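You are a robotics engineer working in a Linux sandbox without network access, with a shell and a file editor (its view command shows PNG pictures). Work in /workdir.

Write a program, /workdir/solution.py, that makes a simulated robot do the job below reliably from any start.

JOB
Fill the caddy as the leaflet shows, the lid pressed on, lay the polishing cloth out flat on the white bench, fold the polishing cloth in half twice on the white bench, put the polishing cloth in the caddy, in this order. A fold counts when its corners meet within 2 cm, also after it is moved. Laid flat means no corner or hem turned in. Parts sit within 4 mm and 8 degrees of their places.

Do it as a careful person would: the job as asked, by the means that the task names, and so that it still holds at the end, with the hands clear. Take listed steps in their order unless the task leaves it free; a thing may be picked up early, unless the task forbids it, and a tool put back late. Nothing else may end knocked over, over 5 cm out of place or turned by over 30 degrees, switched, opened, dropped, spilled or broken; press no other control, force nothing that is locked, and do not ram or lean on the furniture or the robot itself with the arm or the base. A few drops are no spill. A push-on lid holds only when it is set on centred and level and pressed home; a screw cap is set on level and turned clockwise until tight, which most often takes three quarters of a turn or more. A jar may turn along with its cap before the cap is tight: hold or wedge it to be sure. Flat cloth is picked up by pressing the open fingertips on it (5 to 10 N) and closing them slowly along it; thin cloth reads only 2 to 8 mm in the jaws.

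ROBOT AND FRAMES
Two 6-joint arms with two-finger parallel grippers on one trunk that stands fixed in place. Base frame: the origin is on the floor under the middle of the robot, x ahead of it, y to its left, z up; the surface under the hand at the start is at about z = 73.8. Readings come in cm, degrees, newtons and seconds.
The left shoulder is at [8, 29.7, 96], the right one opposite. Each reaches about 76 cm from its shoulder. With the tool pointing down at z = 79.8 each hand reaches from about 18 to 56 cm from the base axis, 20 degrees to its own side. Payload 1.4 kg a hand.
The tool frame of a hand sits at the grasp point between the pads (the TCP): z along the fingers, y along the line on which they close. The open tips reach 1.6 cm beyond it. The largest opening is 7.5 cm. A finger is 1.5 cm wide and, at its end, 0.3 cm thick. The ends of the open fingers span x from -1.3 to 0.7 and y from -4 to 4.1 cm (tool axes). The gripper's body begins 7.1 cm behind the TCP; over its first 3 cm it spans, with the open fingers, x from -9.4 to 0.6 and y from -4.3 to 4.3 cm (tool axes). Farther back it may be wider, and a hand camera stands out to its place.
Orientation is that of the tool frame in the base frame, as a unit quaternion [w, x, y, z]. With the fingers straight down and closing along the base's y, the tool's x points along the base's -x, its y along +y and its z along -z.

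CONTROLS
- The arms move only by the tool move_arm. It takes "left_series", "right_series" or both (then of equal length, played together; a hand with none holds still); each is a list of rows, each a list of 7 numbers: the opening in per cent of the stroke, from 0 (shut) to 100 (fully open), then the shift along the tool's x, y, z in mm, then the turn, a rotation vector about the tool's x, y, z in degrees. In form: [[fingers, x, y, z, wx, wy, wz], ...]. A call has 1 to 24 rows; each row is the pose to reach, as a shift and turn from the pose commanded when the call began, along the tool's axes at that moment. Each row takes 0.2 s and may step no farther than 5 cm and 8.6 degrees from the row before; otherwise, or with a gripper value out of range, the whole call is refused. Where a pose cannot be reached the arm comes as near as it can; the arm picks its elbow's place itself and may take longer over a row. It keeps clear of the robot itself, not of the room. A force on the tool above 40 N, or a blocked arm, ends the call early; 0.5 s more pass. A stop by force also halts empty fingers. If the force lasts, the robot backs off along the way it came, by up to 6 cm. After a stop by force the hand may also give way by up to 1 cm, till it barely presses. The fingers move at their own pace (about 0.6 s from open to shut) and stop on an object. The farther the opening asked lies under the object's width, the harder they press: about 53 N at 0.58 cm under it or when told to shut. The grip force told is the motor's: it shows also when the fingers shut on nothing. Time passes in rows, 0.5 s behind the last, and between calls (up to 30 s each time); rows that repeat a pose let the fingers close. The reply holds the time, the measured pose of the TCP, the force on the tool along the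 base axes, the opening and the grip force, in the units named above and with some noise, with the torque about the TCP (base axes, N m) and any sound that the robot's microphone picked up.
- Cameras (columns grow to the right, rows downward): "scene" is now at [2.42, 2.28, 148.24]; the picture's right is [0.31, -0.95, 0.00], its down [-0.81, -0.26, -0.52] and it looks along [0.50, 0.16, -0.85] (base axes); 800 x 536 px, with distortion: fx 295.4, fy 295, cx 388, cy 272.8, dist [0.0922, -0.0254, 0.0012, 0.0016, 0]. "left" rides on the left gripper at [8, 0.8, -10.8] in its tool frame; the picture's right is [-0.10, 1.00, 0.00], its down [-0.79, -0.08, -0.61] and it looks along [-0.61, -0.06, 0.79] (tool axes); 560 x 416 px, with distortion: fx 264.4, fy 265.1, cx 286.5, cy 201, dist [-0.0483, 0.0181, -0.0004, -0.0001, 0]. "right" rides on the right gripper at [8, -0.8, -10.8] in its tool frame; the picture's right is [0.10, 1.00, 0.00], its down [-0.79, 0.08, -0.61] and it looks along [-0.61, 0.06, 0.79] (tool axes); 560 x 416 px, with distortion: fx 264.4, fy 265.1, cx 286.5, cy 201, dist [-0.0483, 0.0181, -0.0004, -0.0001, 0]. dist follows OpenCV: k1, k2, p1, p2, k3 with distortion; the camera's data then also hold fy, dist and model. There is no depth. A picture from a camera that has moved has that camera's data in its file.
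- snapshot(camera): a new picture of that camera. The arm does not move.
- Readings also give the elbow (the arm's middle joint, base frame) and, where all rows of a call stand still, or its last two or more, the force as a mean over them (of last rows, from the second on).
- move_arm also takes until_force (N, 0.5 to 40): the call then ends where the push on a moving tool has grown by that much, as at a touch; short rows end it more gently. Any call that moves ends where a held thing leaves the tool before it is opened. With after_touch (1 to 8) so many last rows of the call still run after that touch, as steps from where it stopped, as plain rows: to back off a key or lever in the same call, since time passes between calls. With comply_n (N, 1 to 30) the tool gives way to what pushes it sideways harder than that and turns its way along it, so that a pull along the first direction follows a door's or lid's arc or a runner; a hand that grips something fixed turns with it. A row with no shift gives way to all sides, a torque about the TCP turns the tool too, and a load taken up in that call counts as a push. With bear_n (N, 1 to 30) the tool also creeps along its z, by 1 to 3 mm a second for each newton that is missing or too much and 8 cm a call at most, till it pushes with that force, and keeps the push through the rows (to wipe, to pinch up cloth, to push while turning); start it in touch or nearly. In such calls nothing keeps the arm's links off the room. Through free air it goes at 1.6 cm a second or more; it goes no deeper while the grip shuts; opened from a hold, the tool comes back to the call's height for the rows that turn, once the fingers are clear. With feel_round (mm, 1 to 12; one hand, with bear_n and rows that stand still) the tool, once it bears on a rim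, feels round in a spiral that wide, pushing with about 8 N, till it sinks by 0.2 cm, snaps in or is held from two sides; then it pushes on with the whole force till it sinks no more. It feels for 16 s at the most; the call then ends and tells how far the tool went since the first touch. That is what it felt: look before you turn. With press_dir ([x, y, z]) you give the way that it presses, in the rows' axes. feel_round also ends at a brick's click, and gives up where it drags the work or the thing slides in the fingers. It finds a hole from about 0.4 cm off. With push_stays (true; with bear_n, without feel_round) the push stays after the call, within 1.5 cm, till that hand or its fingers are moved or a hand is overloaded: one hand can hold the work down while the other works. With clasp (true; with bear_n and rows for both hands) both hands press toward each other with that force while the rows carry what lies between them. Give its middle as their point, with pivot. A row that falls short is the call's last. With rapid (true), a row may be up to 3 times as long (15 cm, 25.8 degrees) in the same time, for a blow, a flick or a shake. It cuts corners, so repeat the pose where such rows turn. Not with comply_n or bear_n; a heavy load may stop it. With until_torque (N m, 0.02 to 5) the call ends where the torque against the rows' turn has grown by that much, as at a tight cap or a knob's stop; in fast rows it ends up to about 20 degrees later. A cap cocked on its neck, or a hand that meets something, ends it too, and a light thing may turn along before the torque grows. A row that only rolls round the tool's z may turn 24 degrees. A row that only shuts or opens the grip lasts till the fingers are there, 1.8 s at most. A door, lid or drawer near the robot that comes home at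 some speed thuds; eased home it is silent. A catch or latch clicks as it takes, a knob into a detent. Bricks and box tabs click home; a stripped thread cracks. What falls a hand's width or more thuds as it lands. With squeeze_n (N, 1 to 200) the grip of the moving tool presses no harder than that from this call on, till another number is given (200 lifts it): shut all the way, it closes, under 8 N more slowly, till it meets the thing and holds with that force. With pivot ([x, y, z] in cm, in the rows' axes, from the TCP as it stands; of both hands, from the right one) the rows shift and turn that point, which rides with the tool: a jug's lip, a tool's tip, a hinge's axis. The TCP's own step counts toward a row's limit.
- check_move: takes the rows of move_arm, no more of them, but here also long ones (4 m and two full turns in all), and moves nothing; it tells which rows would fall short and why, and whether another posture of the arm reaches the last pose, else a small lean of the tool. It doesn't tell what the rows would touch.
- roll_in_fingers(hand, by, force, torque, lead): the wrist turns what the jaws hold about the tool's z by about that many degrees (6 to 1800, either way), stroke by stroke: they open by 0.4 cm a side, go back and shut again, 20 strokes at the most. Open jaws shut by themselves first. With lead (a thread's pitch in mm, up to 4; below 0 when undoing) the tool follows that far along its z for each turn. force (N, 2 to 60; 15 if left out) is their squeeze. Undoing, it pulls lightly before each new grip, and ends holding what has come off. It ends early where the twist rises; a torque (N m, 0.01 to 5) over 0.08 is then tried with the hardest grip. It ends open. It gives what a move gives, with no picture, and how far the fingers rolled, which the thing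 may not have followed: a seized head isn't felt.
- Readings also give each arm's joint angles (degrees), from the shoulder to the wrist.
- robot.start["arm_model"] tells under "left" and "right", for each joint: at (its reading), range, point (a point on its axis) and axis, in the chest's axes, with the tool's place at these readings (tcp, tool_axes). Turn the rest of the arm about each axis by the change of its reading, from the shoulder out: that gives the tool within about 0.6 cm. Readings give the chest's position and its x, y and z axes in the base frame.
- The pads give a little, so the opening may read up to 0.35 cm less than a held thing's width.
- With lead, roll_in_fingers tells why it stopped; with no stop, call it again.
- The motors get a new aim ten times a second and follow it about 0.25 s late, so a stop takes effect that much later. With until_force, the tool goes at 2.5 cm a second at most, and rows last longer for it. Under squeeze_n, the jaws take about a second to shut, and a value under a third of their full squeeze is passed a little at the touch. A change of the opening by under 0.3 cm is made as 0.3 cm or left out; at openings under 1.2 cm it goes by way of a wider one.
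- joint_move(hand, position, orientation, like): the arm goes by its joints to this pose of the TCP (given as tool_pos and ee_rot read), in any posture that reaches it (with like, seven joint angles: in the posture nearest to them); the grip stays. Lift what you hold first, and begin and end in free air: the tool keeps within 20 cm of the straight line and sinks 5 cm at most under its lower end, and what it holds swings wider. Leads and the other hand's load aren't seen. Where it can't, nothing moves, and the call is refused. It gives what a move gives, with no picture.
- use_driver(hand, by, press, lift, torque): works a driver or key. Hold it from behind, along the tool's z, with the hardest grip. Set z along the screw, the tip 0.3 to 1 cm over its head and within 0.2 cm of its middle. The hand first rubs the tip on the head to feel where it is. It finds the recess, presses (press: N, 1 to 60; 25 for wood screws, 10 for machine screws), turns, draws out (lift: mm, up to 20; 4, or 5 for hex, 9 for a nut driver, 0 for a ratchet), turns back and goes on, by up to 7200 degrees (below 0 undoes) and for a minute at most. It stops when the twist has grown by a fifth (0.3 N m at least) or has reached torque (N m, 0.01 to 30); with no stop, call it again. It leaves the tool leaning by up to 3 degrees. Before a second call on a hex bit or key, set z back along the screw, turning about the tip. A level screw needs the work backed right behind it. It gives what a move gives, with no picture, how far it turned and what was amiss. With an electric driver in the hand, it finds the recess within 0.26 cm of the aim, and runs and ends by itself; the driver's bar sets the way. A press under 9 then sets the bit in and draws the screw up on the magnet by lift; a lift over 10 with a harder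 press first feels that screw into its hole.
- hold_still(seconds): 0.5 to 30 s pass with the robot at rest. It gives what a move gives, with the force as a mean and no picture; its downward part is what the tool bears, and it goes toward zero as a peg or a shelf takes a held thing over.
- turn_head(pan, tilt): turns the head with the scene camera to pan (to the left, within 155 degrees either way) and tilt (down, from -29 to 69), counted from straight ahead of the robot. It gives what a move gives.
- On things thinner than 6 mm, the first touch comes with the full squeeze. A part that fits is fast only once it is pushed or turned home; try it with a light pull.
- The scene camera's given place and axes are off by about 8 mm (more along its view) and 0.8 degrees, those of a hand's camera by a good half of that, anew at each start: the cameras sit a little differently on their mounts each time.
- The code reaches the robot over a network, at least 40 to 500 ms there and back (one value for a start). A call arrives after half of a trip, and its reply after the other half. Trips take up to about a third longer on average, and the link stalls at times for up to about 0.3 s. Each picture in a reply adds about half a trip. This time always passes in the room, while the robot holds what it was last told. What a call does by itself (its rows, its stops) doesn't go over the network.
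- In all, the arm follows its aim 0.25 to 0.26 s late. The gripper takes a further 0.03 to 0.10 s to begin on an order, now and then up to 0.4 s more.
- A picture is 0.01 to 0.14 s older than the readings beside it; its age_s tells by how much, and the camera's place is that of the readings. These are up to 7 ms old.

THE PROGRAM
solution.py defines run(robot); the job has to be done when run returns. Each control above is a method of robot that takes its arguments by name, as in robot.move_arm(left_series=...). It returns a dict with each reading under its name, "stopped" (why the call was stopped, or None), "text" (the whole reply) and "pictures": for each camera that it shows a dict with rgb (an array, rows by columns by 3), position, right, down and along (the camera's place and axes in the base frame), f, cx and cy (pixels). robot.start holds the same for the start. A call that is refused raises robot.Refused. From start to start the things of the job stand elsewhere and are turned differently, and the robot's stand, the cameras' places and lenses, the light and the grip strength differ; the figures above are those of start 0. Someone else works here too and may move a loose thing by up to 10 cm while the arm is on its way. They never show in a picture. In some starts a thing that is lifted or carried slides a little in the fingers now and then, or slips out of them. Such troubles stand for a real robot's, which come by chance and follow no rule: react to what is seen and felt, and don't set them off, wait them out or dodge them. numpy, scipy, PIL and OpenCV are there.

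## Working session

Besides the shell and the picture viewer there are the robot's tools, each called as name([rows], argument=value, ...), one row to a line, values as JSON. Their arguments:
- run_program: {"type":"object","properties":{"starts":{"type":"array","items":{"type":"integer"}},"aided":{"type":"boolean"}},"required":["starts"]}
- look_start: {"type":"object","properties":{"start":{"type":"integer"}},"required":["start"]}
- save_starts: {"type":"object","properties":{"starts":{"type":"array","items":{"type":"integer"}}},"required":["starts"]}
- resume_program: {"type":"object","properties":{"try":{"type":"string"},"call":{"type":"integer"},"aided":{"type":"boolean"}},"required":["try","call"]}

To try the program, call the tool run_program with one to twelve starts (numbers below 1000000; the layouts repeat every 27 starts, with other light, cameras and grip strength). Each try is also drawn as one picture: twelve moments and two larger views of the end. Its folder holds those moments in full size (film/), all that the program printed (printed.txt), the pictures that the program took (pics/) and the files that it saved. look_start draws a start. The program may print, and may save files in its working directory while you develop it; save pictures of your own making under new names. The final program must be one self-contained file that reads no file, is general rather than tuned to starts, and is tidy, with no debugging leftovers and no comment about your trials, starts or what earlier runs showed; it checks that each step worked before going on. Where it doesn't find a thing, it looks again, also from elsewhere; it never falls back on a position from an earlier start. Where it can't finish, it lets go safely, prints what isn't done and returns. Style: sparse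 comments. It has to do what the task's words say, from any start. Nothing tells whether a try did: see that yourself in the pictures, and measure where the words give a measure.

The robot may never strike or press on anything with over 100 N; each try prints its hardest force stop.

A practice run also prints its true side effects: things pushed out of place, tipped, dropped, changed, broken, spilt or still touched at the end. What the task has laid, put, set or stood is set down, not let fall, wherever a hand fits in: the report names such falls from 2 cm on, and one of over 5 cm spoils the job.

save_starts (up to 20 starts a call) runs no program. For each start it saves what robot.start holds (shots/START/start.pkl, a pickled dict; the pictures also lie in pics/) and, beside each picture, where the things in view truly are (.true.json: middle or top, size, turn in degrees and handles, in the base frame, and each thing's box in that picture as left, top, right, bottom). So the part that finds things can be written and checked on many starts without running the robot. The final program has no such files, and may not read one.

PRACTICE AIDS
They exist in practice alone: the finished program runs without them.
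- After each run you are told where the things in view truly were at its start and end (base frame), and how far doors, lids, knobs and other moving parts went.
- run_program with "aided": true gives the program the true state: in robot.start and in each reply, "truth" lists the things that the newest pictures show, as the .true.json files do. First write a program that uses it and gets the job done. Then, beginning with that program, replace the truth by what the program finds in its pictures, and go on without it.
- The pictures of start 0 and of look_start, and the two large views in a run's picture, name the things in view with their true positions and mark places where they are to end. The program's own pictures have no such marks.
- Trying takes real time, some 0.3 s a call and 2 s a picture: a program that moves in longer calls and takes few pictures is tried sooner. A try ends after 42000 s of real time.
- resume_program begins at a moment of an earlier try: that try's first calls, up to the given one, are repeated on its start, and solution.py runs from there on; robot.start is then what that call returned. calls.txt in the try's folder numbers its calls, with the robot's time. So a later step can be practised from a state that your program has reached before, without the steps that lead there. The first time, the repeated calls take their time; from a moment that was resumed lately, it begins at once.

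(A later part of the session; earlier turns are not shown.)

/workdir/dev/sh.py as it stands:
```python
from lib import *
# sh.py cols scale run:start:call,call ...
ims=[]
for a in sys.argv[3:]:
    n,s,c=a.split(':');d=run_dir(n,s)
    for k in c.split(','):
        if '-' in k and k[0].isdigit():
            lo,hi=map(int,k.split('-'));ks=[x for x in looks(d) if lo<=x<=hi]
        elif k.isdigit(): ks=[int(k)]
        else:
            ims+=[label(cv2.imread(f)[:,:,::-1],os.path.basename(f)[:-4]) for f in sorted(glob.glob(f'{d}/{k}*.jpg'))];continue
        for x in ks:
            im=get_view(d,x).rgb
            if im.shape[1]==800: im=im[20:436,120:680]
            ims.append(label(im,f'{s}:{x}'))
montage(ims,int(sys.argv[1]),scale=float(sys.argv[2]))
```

resume_program(try="039_start7", call=367, aided=true)

```text
start 7: the program ran to its end; ended at 703 s after 36 calls; force stops 0; side effects: none; picture: runs/040_start7/film.png
truly, at the start (base frame, cm): caddy middle [53.3, -23.3, 76.4], turned -96.0 degrees; beeswax tin middle [61.7, 17.6, 77.1], turned 18.0 degrees; round wax brush middle [64.2, 10.0, 80.4], turned 146.0 degrees; small oil flask middle [54.2, 3.0, 79.1], turned -13.0 degrees; cork block middle [45.8, 9.5, 77.3], turned -10.0 degrees; tin lid middle [53.8, 25.2, 75.5], turned -84.0 degrees; polishing cloth middle [39.6, 37.1, 77.3], its own corners [[42.9, 33.4, 75.0], [48.8, 41.9, 75.8], [41.4, 41.6, 79.3], [27.8, 36.1, 75.1]], 20% lying open; white bench top [61.0, 10.1, 75.0], turned -82.0 degrees; caddy top [49.3, -22.9, 75.5], turned -96.0 degrees; brush stand middle [56.0, -3.8, 76.1], turned -82.0 degrees
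truly, at the end (base frame, cm): caddy middle [53.3, -23.3, 76.4], turned -96.0 degrees; beeswax tin middle [64.7, -17.2, 77.7], turned -47.0 degrees; round wax brush middle [64.2, -22.4, 81.0], turned 71.0 degrees; small oil flask middle [63.9, -26.9, 79.7], turned 11.0 degrees; cork block middle [63.2, -32.2, 77.9], turned -96.0 degrees; tin lid middle [64.7, -17.2, 79.6], turned -148.0 degrees; polishing cloth middle [44.8, 22.3, 75.2], its own corners [[42.6, 38.4, 75.6], [33.5, 10.7, 75.9], [34.4, 10.0, 75.3], [42.2, 38.1, 75.6]], 52% lying open; white bench top [61.0, 10.1, 75.0], turned -82.0 degrees; caddy top [49.3, -22.9, 75.5], turned -96.0 degrees; brush stand middle [56.0, -3.8, 76.1], turned -82.0 degrees
<run_path>.Trouble: the left arm has no free way
a99 real 113s
```

```bash
cd /workdir; dev/lg 40 7 0 999 'follow\|route\| obs \|touch\|STAGE\| inf \|^ ' 190 | head -60; python dev/sh.py 4 0.66 '40:7:p,c'
```

```text
3 642s CLOTH 0 area 0.99 flaw 0.64 [ 0.1 -0.2 -0.6 -0.2] 0.90 0.60 open 1.00 [0.1 0.1 0.4 1. ] 
3 642s lay 0.52 l [13 19]>[26 22] roll -113>-108 tilt 0 bank 0 lean 0 r [ 4 45]>[17 48] roll 21>33 tilt 12 bank 0 lean 0
6 651s corner [ 0.5 -0.8] seen-true [ 0.5 -1.4 -0.9]
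11 660s pinch left 0.18 [-100.18 0. 0. ]
13 664s corner [ 1.8 -1.2] seen-true [ 0.2 -0.6 -0.5]
18 672s pinch right 0.18 [79.82 12. 0. ]
20 677s stretch 29.12 27.25
21 678s lay -4.02 l [10 16]>[20 20] roll -120>-111 tilt 12 bank 50 lean 0 r [ 0 42]>[11 46] roll 13>26 tilt 0 bank -50 lean 0
26 695s corner [-2.5 0.7] seen-true [-0.3 -1.2 -0.7]
27 695s corner [ 2.6 -2. ] seen-true [-0. -0.7 -1.1]
30 698s DOWN l z 0.6 0.18 0[-1.1 -1.1 0.6] 3[-0.9 -0.7 1.9] MEET [1.4 1.4] all 29.2
31 698s DOWN r z 1.3 0.18 1[-1.1 -1.8 0.9] 2[-1.6 -0.5 1. ] MEET [1.4 1.4] all 29.2
35 703s DOWN l z 11.0 1.38 0[0.3 1.3 0.7] 3[0.7 1. 0.7] MEET [0.5 1.3] all 29.6
36 703s DOWN r z 10.5 1.38 1[-0.8 0.8 1. ] 2[-1.3 1.8 0.4] MEET [0.5 1.3] all 29.6
36 703s Traceback (most recent call last):
<run_path>.Trouble: the left arm has no free way
```

View /workdir/v/a.png

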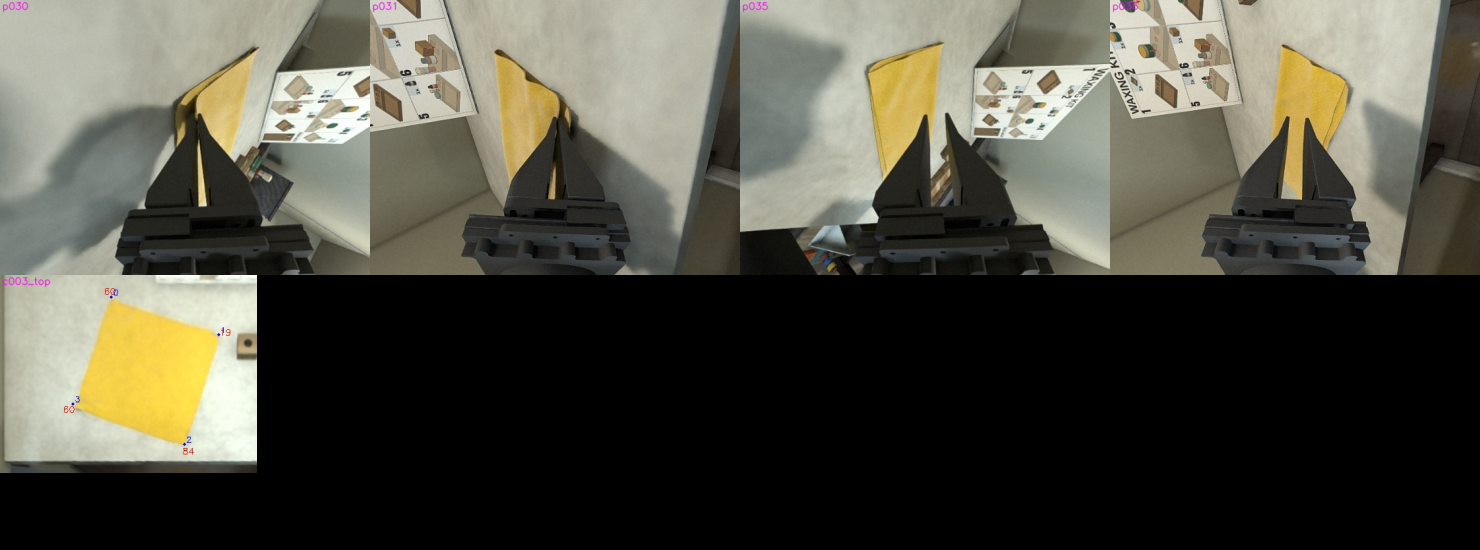

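```bash
cd /workdir && wc -l dev/*.py && cat dev/rig.py
```

```text
    94 dev/arm0.py
   151 dev/body.py
     7 dev/build.py
     8 dev/c1.py
    22 dev/c2.py
    26 dev/c3.py
    23 dev/c4.py
    25 dev/c5.py
    44 dev/cal1.py
    24 dev/cal2.py
    35 dev/cal3.py
    23 dev/cal3b.py
    51 dev/cal4.py
    20 dev/cal5.py
    52 dev/cdbg.py
   393 dev/cloth.py
    68 dev/debug.py
    25 dev/e1.py
    39 dev/e2.py
     8 dev/e3.py
   175 dev/find.py
    11 dev/gs.py
    21 dev/h1.py
    20 dev/h2.py
    13 dev/h3.py
   165 dev/hands.py
    20 dev/k0.py
   160 dev/kin.py
    35 dev/lib.py
    19 dev/mkstate.py
   156 dev/outline.py
    13 dev/p1.py
   460 dev/parts.py
   241 dev/rig.py
    16 dev/sh.py
   256 dev/shapes.py
    12 dev/state.py
    48 dev/t1.py
    33 dev/t10.py
    23 dev/t11.py
    28 dev/t2.py
    21 dev/t3.py
    27 dev/t4.py
    16 dev/t5.py
    28 dev/t6.py
    11 dev/t7.py
    25 dev/t8.py
    17 dev/t9.py
     7 dev/truth.py
    15 dev/util.py
    64 dev/view.py
   179 dev/world.py
   145 dev/x0.py
    20 dev/x1.py
    17 dev/x2.py
    22 dev/x3.py
    21 dev/x4.py
    23 dev/x5.py
    18 dev/x6.py
     9 dev/zo.py
  3748 total


# ---------------------------------------------------------------- looking and moving

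class Rig(Arms):
    """The arms and cameras in the room; poses here are true ones, as far as the pictures tell."""

    def __init__(self, robot):
        super().__init__(robot)
        views = {hand: View(robot.snapshot(camera=hand)["pictures"][hand]) for hand in HANDS}
        self.world = World({hand: inv(fk(hand, self.q[hand])) @ views[hand].told for hand in HANDS})
        self.world.q = self.q
        self.white = {}
        self.heap = np.zeros((0, 3))
        self.fingers_seen = {}
        for hand, view in views.items():
            view.hand, view.q = hand, self.q[hand]
            self.fingers_seen[hand] = self.gap(hand) > 7 and self.world.observe_fingers(view, self.gap(hand)) > 0.7

    @property
    def bench(self):
        return self.world.place("bench")

    def tool(self, hand):
        return self.world.tool(hand, self.q[hand])

    def solve(self, hand, T, strict=True):
        q = ik(hand, T, strict)
        if q is None:
            return None
        q = q - self.world.joint_error(hand, q)
        if strict and ((q < JOINT_MIN) | (q > JOINT_MAX)).any():
            return None
        return np.clip(q, JOINT_MIN, JOINT_MAX)

    def look(self, hand=None):
        camera = hand or "scene"
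        view = View(self.robot.snapshot(camera=camera)["pictures"][camera])
        view.hand = hand
        if hand:
            view.q = self.q[hand]
            self.world.arm_moved(hand, view.q)
            if not self.fingers_seen[hand] and self.gap(hand) > 4 and not self.world.riders(hand):
                self.fingers_seen[hand] = self.world.observe_fingers(view, self.gap(hand)) > 0.7
        view.T = self.world.camera(view)
        back = inv(view.T)
        hidden = view.hull(apply(back, SHELF.corners + SHELF_AT), 3) & (hand is None)
        for other in HANDS:
            for points in gripper_parts(self.gap(other)):
                hidden |= view.hull(apply(back @ self.tool(other), points), 4)
            q = self.q[other] + self.world.joint_error(other, self.q[other])
            for a, b, radius in limbs(other, q) if other != hand else []:
                hidden |= view.hull(apply(back, np.vstack([a + BALL * (radius + 0.7), b + BALL * (radius + 0.7)])), 3)
        view.clear = ~hidden
        if "bench" in self.world.slot:
            self.balance(view)
        dbg("look", self, view)
        return view

    def balance(self, view):
        white, weight = bench_white(view, self.bench, ~self.cover(view, "bench"))
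        total, sum_ = self.white.get(view.hand, (1e-3, 1e-3 * np.percentile(view.smooth, 70, axis=(0, 1))))
        self.white[view.hand] = total, sum_ = total + weight, sum_ + weight * white
        view.white = sum_ / total

    def cover(self, view, name):
        """The pixels in which other things stand before this one."""
        def far(thing):
            return norm(self.world.place(thing)[:2, 3] - view.T[:2, 3])

        mask = np.zeros_like(view.clear)
        for other, on in self.world.on.items():
            if other in (name, "leaflet", self.world.on.get(name)) or self.world.on.get(name) in HANDS:
                continue
            if name in ("bench", "caddy") or on in HANDS or far(other) < far(name) - 1:
                mask |= view.hull(apply(inv(view.T) @ self.world.place(other), SHAPES[other].corners), 2)
        return mask

    def observe(self, view, name, need=0.5, commit=True):
        clear = view.clear
        edge_maps(view)
        view.clear = clear & ~self.cover(view, name)
        support = self.world.observe(view, name, need, commit)
        dbg("observe", self, view, name, support)
        view.clear = clear
        return support

    def in_sight(self, view, name):
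        px = view.project(apply(self.world.place(name), np.vstack([P for _, P, _ in SHAPES[name].skin()])))
        return (view.shows(px) * (sample(np.float32(self.cover(view, name)), px) < 0.5)).mean()

    def distance(self, points, skip=(), low=0.0):
        """From points to the walls and to whatever stands on the bench."""
        local = apply(inv(self.bench), points)
        room = np.minimum(BENCH_HALF[0] - local[..., 0], BENCH_HALF[1] - local[..., 1]) - 1.5
        beside = local[..., 1] + BENCH_HALF[1]
        room = np.minimum(room, np.maximum(beside + 1, local[..., 2] - 4))
        room = np.minimum(room, np.maximum(beside + 12, local[..., 2] - 19))
        for name in self.world.on:
            if name in skip or self.world.on[name] in HANDS:
                continue
            local = apply(inv(self.world.place(name)), points)
            if name == "leaflet":
                top = LEAFLET_FACE[2]
                before = local @ unit([-top[2], 0, top[0]])
                room = np.minimum(room, np.max([before, np.abs(local[..., 1]) - top[1], local[..., 2] - top[2]], 0) - 1)
            else:
                if name == "caddy":
                    in_tray = TRAY_HALF - np.abs(local - TRAY_MIDDLE)[..., :2].max(-1)
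                    local[..., 2] += low + np.clip(in_tray, 0, CADDY_TOP - CADDY_FLOOR)
                near = (local[..., 2] ** 2 < 400) & (norm(local[..., :2]) < SHAPES[name].radius + 8)
                room[near] = np.minimum(room[near], SHAPES[name].distance(local[near]))
        if len(self.heap) and "cloth" not in skip:
            room = np.minimum(room, spatial.cKDTree(self.heap).query(points, distance_upper_bound=11)[0] - 2.5)
        return np.minimum(room, 8)

    def room(self, hand, qs, gap, load=None, skip=(), partner=None):
        """The least free space round the arm and its load, for each set of joint readings."""
        qs = [q + self.world.joint_error(hand, q) for q in qs]
        local = np.vstack(gripper_parts(gap))
        grounded = local[:, 2] > -2
        if load is not None:
            local, grounded = np.vstack([local, load]), np.r_[grounded, np.ones(len(load), bool)]
        balls = [limb_balls(hand, q) for q in qs]
        points = np.array([np.vstack([b, apply(fk(hand, q), local)]) for q, (b, _) in zip(qs, balls)])
        radii = np.r_[balls[0][1], np.zeros(len(local))]
        low = 1.3 * np.r_[0 * balls[0][1], grounded]
        room = (np.minimum(self.distance(points, skip, low), points[..., 2] - self.world.level + low) - radii).min(1)
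        outer, size = points[:, 15:], radii[15:]
        own = np.minimum(SHELF.distance(outer - SHELF_AT), norm(outer - arm_root(hand) + UP * 2) - 6) - size - 1.5
        room = np.minimum(room, own.min(1))
        room = np.minimum(room, (norm(points[..., :2] - [-2, 0]) - radii).min(1) - 6)
        other = OTHER[hand]
        if other not in skip:
            for k, q in enumerate([self.q[other]] * len(qs) if partner is None else partner):
                centres, sizes = limb_balls(other, q)
                jaws = apply(fk(other, q), np.vstack(gripper_parts(self.gap(other)))[::3])
                between = spatial.distance.cdist(points[k], np.vstack([centres, jaws])) - np.r_[sizes, np.ones(len(jaws))]
                room[k] = min(room[k], (between.min(1) - radii).min() - 3.5)
        return room

    def load(self, hand):
        for name in self.world.riders(hand):
            return apply(inv(self.tool(hand)) @ self.world.place(name), SHAPES[name].corners)
        return None

    def line(self, hand, goal, step=2.0, start=None, ease=True):
        """Joint readings along a straight way."""
        start = self.tool(hand) if start is None else start
        d = untwist(inv(start) @ goal)
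        length = max(norm(d[:3]) / step, norm(d[3:]) / (2.2 * step), 0.01)
        t = np.linspace(0, 1, int(np.ceil(length)) + 1)[1:]
        if ease:
            t = np.r_[t[:-1], 1 - 0.25 * t[0], 1]
        return [self.solve(hand, blend(start, goal, k), False) for k in t]

    def go(self, hand, qs, grip=None, **options):
        grip = self.grip[hand] if grip is None else grip
        return self.follow({hand: [(q, grip) for q in qs]}, **options)

    def glide(self, hand, goal, step=1.5, grip=None, **options):
        return self.go(hand, self.line(hand, goal, step), grip, **options)

    def jaws(self, hand, grip, rows=2, **options):
        return self.play({hand: [(self.order[hand], grip)] * rows}, **options)

    def route(self, hand, goal, gap, load=None, skip=()):
        """A way by the joints to the goal, as low as it can be with room to spare."""
        ends = [self.q[hand], goal]
        poses = [self.world.tool(hand, q) for q in ends]
        tight = self.room(hand, ends, gap, load, skip)
        best = (-np.inf, None)
        for height, draw_in in ((0, 0), (8, 0), (12, 0), (16, 0), (20, 0), (25, 0), (25, 0.3), (34, 0.3)):
            sides = []
            for q, T in zip(ends, poses):
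                up = shifted(T, UP * max(0, self.world.level + height - T[2, 3]))
                sides.append([q] + self.line(hand, up, 1.5, T, False))
            a, b = sides[0][-1], sides[1][-1]
            t = np.linspace(0, 1, int(np.abs(b - a).max() / 2) + 2)[1:-1, None]
            middle = a + t * (b - a) + np.sin(np.pi * t) * draw_in * np.array([0, -110, 60, 0, 0, 0])
            way = np.clip(np.vstack([sides[0], middle, sides[1][::-1]]), JOINT_MIN, JOINT_MAX)
            tips = np.array([fk(hand, q)[:3, 3] for q in way])
            allowed = np.min([tight[k] + 0.15 * norm(tips - tips[-k]) - 0.3 for k in (0, 1)], 0)
            spare = (self.room(hand, way, gap, load, skip) - np.minimum(allowed, 1.8)).min()
            if spare > best[0]:
                best = (spare, way)
            if spare > 0:
                break
        dbg("route", self, hand, height, best[0], tight)
        if best[0] < -1.6:
            raise Trouble(f"the {hand} arm has no free way")
        return thinned(hand, best[1])

    def travel(self, hand, goal, grip=None, load=None, skip=()):
        """Takes a hand to a pose, or to joint readings, round whatever is in its way."""
        goal = goal if goal.ndim == 1 else self.solve(hand, goal, False)
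        load = self.load(hand) if load is None else load
        for _ in range(4):
            why = self.go(hand, self.route(hand, goal, max(self.gap(hand), grip or 0), load, skip), grip)
            if not why and not self.synced[hand] and self.room(hand, [self.q[hand]], self.gap(hand), load)[0] > 1.5:
                self.sync(hand)
            if not why or not why.startswith("short"):
                return why
            # Held off by the robot's own body: lifting the wrist frees the camera.
            self.go(hand, [np.clip(self.q[hand] - [0, 0, 0, 24, 0, 0], JOINT_MIN - 2, JOINT_MAX)])
        return why

    def hides(self, hand, q, watch):
        """The share of the watched points that the arm hides from the head."""
        eye = np.array([2.0, 0.0, 148.0])
        centres, radii = limb_balls(hand, q)
        centres = np.vstack([centres, apply(fk(hand, q), [[-3, 0, -6], [0, 0, -1]])]) - eye
        aside = norm(np.cross(unit(watch - eye)[:, None], centres)) - np.r_[radii, 7, 5]
        return (aside.min(1) < 2.5).mean()

    def park(self, hands=HANDS, watch=None):
        """Draws arms back to where they hide least of the bench, or of the watched points."""
        if watch is None:
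            watch = plane_grid(self.bench @ pose(p=[-13, 0, 0]), (20, 45), 5).reshape(-1, 3)
        for hand in hands:
            qs = [np.array([heading(self.bench[:3, 0]) + SIDE[hand] * turn, *bend, 0, 0])
                  for turn in (-25, -10, 5, 25, 50) for bend in ((-48, 100, 80), (-45, 130, 50), (15, 85, 55))]
            qs = [q for q in qs if abs(q[0]) < JOINT_MAX[0]]
            room = self.room(hand, qs, STROKE, skip=[OTHER[hand]])
            cost = [20 * self.hides(hand, q, watch) + max(0, 5 - free) + 0.004 * np.abs(q - self.q[hand]).max()
                    + 0.5 * (q[1] > 0) for q, free in zip(qs, room)]
            goal = qs[np.argmin(cost)]
            if np.abs(goal - self.q[hand]).max() > 5:
                self.travel(hand, goal)


def thinned(hand, way):
    """As few of the joint readings as make rows of a good length, with a soft end."""
    kept, last = [], fk(hand, way[0])
    for q, following in zip(way[1:], way[2:]):
        d = untwist(inv(last) @ fk(hand, following))
        if norm(d[:3]) > 3.8 or norm(d[3:]) > 7.5:
            kept.append(q)
            last = fk(hand, q)
    before = kept[-1] if kept else way[0]
    return kept + [0.25 * before + 0.75 * way[-1], way[-1]]
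```

```bash
cd /workdir && cat dev/hands.py
```

```text
# ---------------------------------------------------------------- pinching and carrying cloth

PINCH_TILTS = (0, 12, -12, 24, 35, -24, 46, -35)
LEAST_GAP = 0.105
BANK = 50


def lowest_tip(R):
    """From the TCP to where the shut fingers would touch the bench."""
    tips = FINGER_OUTLINE[2:5] * [1, 0, 1] @ R.T
    weight = np.exp((tips[:, 2].min() - tips[:, 2]) / 0.25)
    return np.r_[(weight @ tips / weight.sum())[:2], tips[:, 2].min()]


def stance_at(point, azimuth, tilt=0.0, bank=0.0):
    return np.r_[point, azimuth, tilt, bank]


def moved(stance, shift):
    return np.r_[stance[:3] + shift, stance[3:]]


def arm_balls(hand, q):
    centres, radii = limb_balls(hand, q)
    return np.c_[np.vstack([centres, apply(fk(hand, q), [[-4.4, 0, -8], [-1, 0, -2]])]), np.r_[radii, 5.5, 2.5]]


def apart(a, b):
    return (spatial.distance.cdist(a[:, :3], b[:, :3]) - a[:, 3:] - b[:, 3]).min()


class Pincher(Packer):
    """Works with stances: the fingertips' place, then the tool's azimuth, tilt and bank."""

    def reach(self, hand, stance):
        """Joint readings for a stance, and how far the fingers have to lean outward to get there."""
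        ahead = heading(stance[:3] - arm_root(hand))
        axes = rot_z(np.clip(stance[3] - ahead, -118, 118)) @ rot_x(stance[5]) @ tool_axes(0, stance[4])

        def leaning(lean):
            R = rot_z(ahead) @ rot_y(-lean) @ axes
            T = pose(R, stance[:3] - lowest_tip(R))
            q = self.solve(hand, T, False)
            slack = np.minimum(q - JOINT_MIN - [0, 0, 7, 0, 0, 0], JOINT_MAX - q)[1:5].min()
            return q, 0.0 if slack > 2.5 else 0.01 + norm((self.world.tool(hand, q) - T)[:3, 3])

        misses = {}
        for lean in range(0, 100, 8):
            q, misses[lean] = leaning(lean)
            if not misses[lean]:
                for less in (4, 2, 1) if lean else ():
                    nearer, miss = leaning(lean - less)
                    q, lean = (q, lean) if miss else (nearer, lean - less)
                return q, lean
        lean = min(misses, key=misses.get)
        return leaning(lean)[0], lean if misses[lean] < 0.1 else np.inf

    def tips(self, hand):
        tool = self.tool(hand)
        return tool[:3, 3] + lowest_tip(tool[:3, :3])

    def strain(self, hand, way, pinching):
        """How awkward it is for one arm to pass through these stances, and its joint readings on the way."""
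        qs, cost = [], 0.0
        for stance in way:
            q, lean = self.reach(hand, stance)
            low = stance[2] < self.world.level + 2.5
            twisted = max(abs(stance[3] - heading(stance[:3] - arm_root(hand))), abs(q[5]) + 2, 100) - 100
            if np.isinf(lean) or (low and twisted > 17) or (pinching and not qs and lean > 3):
                return np.inf, None
            qs.append(q)
            cost += (lean / (35 if low else 200)) ** 2 + (twisted / (25 if low else 60)) ** 2
        room = self.room(hand, qs, 1.5 if way[-1, 5] else 4.0, skip=[OTHER[hand], "cloth"]).min()
        return cost + 6 * max(0, 1 - room) if room > 0.2 else np.inf, qs

    def choose(self, ways, leeway, pinching=True, flip=0.0):
        """Turns each hand within the leeway, and tilts it, so that its way can be gone. Gives (cost, ways)."""
        found = {}
        for hand, way in ways.items():
            way, found[hand] = np.array(way), []
            roll = way[0, 3] - heading(way[0, :3] - arm_root(hand))
            trials = [(2 * (off / leeway) ** 2 + ((tilt - way[0, 4]) / 45) ** 2 + flip * turn / 180 + 8 * (1 - bank / BANK) ** 1.5,
                       off, turn, tilt, bank)
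                      for off in np.linspace(-leeway, leeway, 9 if leeway > 30 else 5) for turn in (0, 180)[:1 + pinching]
                      for tilt in PINCH_TILTS for bank in (BANK, 40, 30, 15)[:4 if way[-1, 5] else 1]]
            for cost, off, turn, tilt, bank in sorted(trials):
                azimuths = way[:, 3] + (wrap(roll + off + turn) - roll if pinching else off)
                trial = np.c_[way[:, :3], azimuths, [tilt] * len(way), np.clip(way[:, 5], -bank, bank) * (-1 if turn else 1)]
                strain, qs = self.strain(hand, trial, pinching)
                if strain < np.inf:
                    found[hand].append((cost + strain, {hand: trial}, [arm_balls(hand, q) for q in qs]))
                if len(found[hand]) >= 16 * len(ways):
                    break
            if not found[hand]:
                return np.inf, None
        if len(ways) == 1:
            return min(found[hand], key=lambda option: option[0])[:2]
        best = (np.inf, None)
        for a, b in sorted(itertools.product(*found.values()), key=lambda pair: pair[0][0] + pair[1][0]):
            if a[0] + b[0] < best[0]:
                between = min(map(apart, a[2], b[2]))
                cost = a[0] + b[0] + 0.3 * max(0, 8 - between) ** 2
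                if between > 5.6 and cost < best[0]:
                    best = (cost, {**a[1], **b[1]})
        return best

    def carry(self, ways, step=2.0, free=False):
        """Takes the hands together through their stances."""
        rows = {hand: [] for hand in ways}
        for goals in zip(*ways.values()):
            changes = np.array([goal - self.stance[hand] for hand, goal in zip(ways, goals)])
            count = int(max(norm(changes[:, :3]).max() / step, np.abs(changes[:, 3:]).max() / 6)) + 1
            for hand, goal in zip(ways, goals):
                between = np.linspace(self.stance[hand], goal, count + 1)[1:]
                rows[hand] += [(self.reach(hand, stance)[0], self.grip[hand]) for stance in between]
                self.stance[hand] = goal
        for _ in range(3):
            why = self.follow(rows, free)
            if not why or "left the tool" not in why:
                break
            done = np.argmin(sum(norm(np.array([q for q, _ in rows[hand]]) - self.q[hand]) for hand in ways))
            rows = {hand: series[done:] for hand, series in rows.items()}
        return why

    def hover(self, hand, stance, opening, height=5.5):
        self.stance[hand] = moved(stance, UP * height)
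        if self.travel(hand, self.reach(hand, self.stance[hand])[0], opening):
            raise Slip(f"the {hand} hand didn't get to the cloth")

    def touch(self, hand, stance, force):
        """Sets the fingertips down and presses on."""
        self.carry({hand: [moved(stance, UP * 3), moved(stance, UP * 1.4)]}, 1.2, free=True)
        dbg("touch", self, hand, self.tips(hand) - self.stance[hand][:3])
        if norm((self.tips(hand) - stance[:3]) * LEVEL) > 0.2:
            self.carry({hand: [moved(stance, UP * 1.1)]}, free=True)
        self.carry({hand: [stance]}, 0.5)
        for _ in range(3):
            q = self.reach(hand, stance)[0]
            self.play({hand: [(self.pushing(hand, q, -UP * force), self.grip[hand])] * 2})
            sunk = stance[2] - self.tips(hand)[2]
            if sunk < 0.2:
                break
            stance = moved(stance, -UP * sunk)
        dbg("touch", self, hand, self.tips(hand) - self.stance[hand][:3])

    def pinch(self, hand, stance, force, lead):
        """Pinches the cloth up and lifts it a little along the lead. Tells whether the jaws have it."""
        self.touch(hand, stance, force)
        self.jaws(hand, 0.0, 2, squeeze_n=20)
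        self.carry({hand: [moved(stance, UP * 2 + lead)]}, 1.0)
        dbg("pinch", self, hand, self.gap(hand), stance[3:])
        return self.has_cloth(hand)

    def has_cloth(self, hand):
        return self.grip[hand] == 0 and self.gap(hand) > LEAST_GAP

    def let_go(self, ends, opening=2.4):
        """Opens the jaws and strokes on to the end stances, which lays down what they held."""
        dbg("peek", self, ends)
        self.play({hand: [(self.order[hand], opening)] * 2 for hand in ends})
        self.carry({hand: [end] for hand, end in ends.items()}, 0.7)
        dbg("peek", self, ends)
        self.carry({hand: [moved(end, UP * 8)] for hand, end in ends.items()}, 1.5)
```

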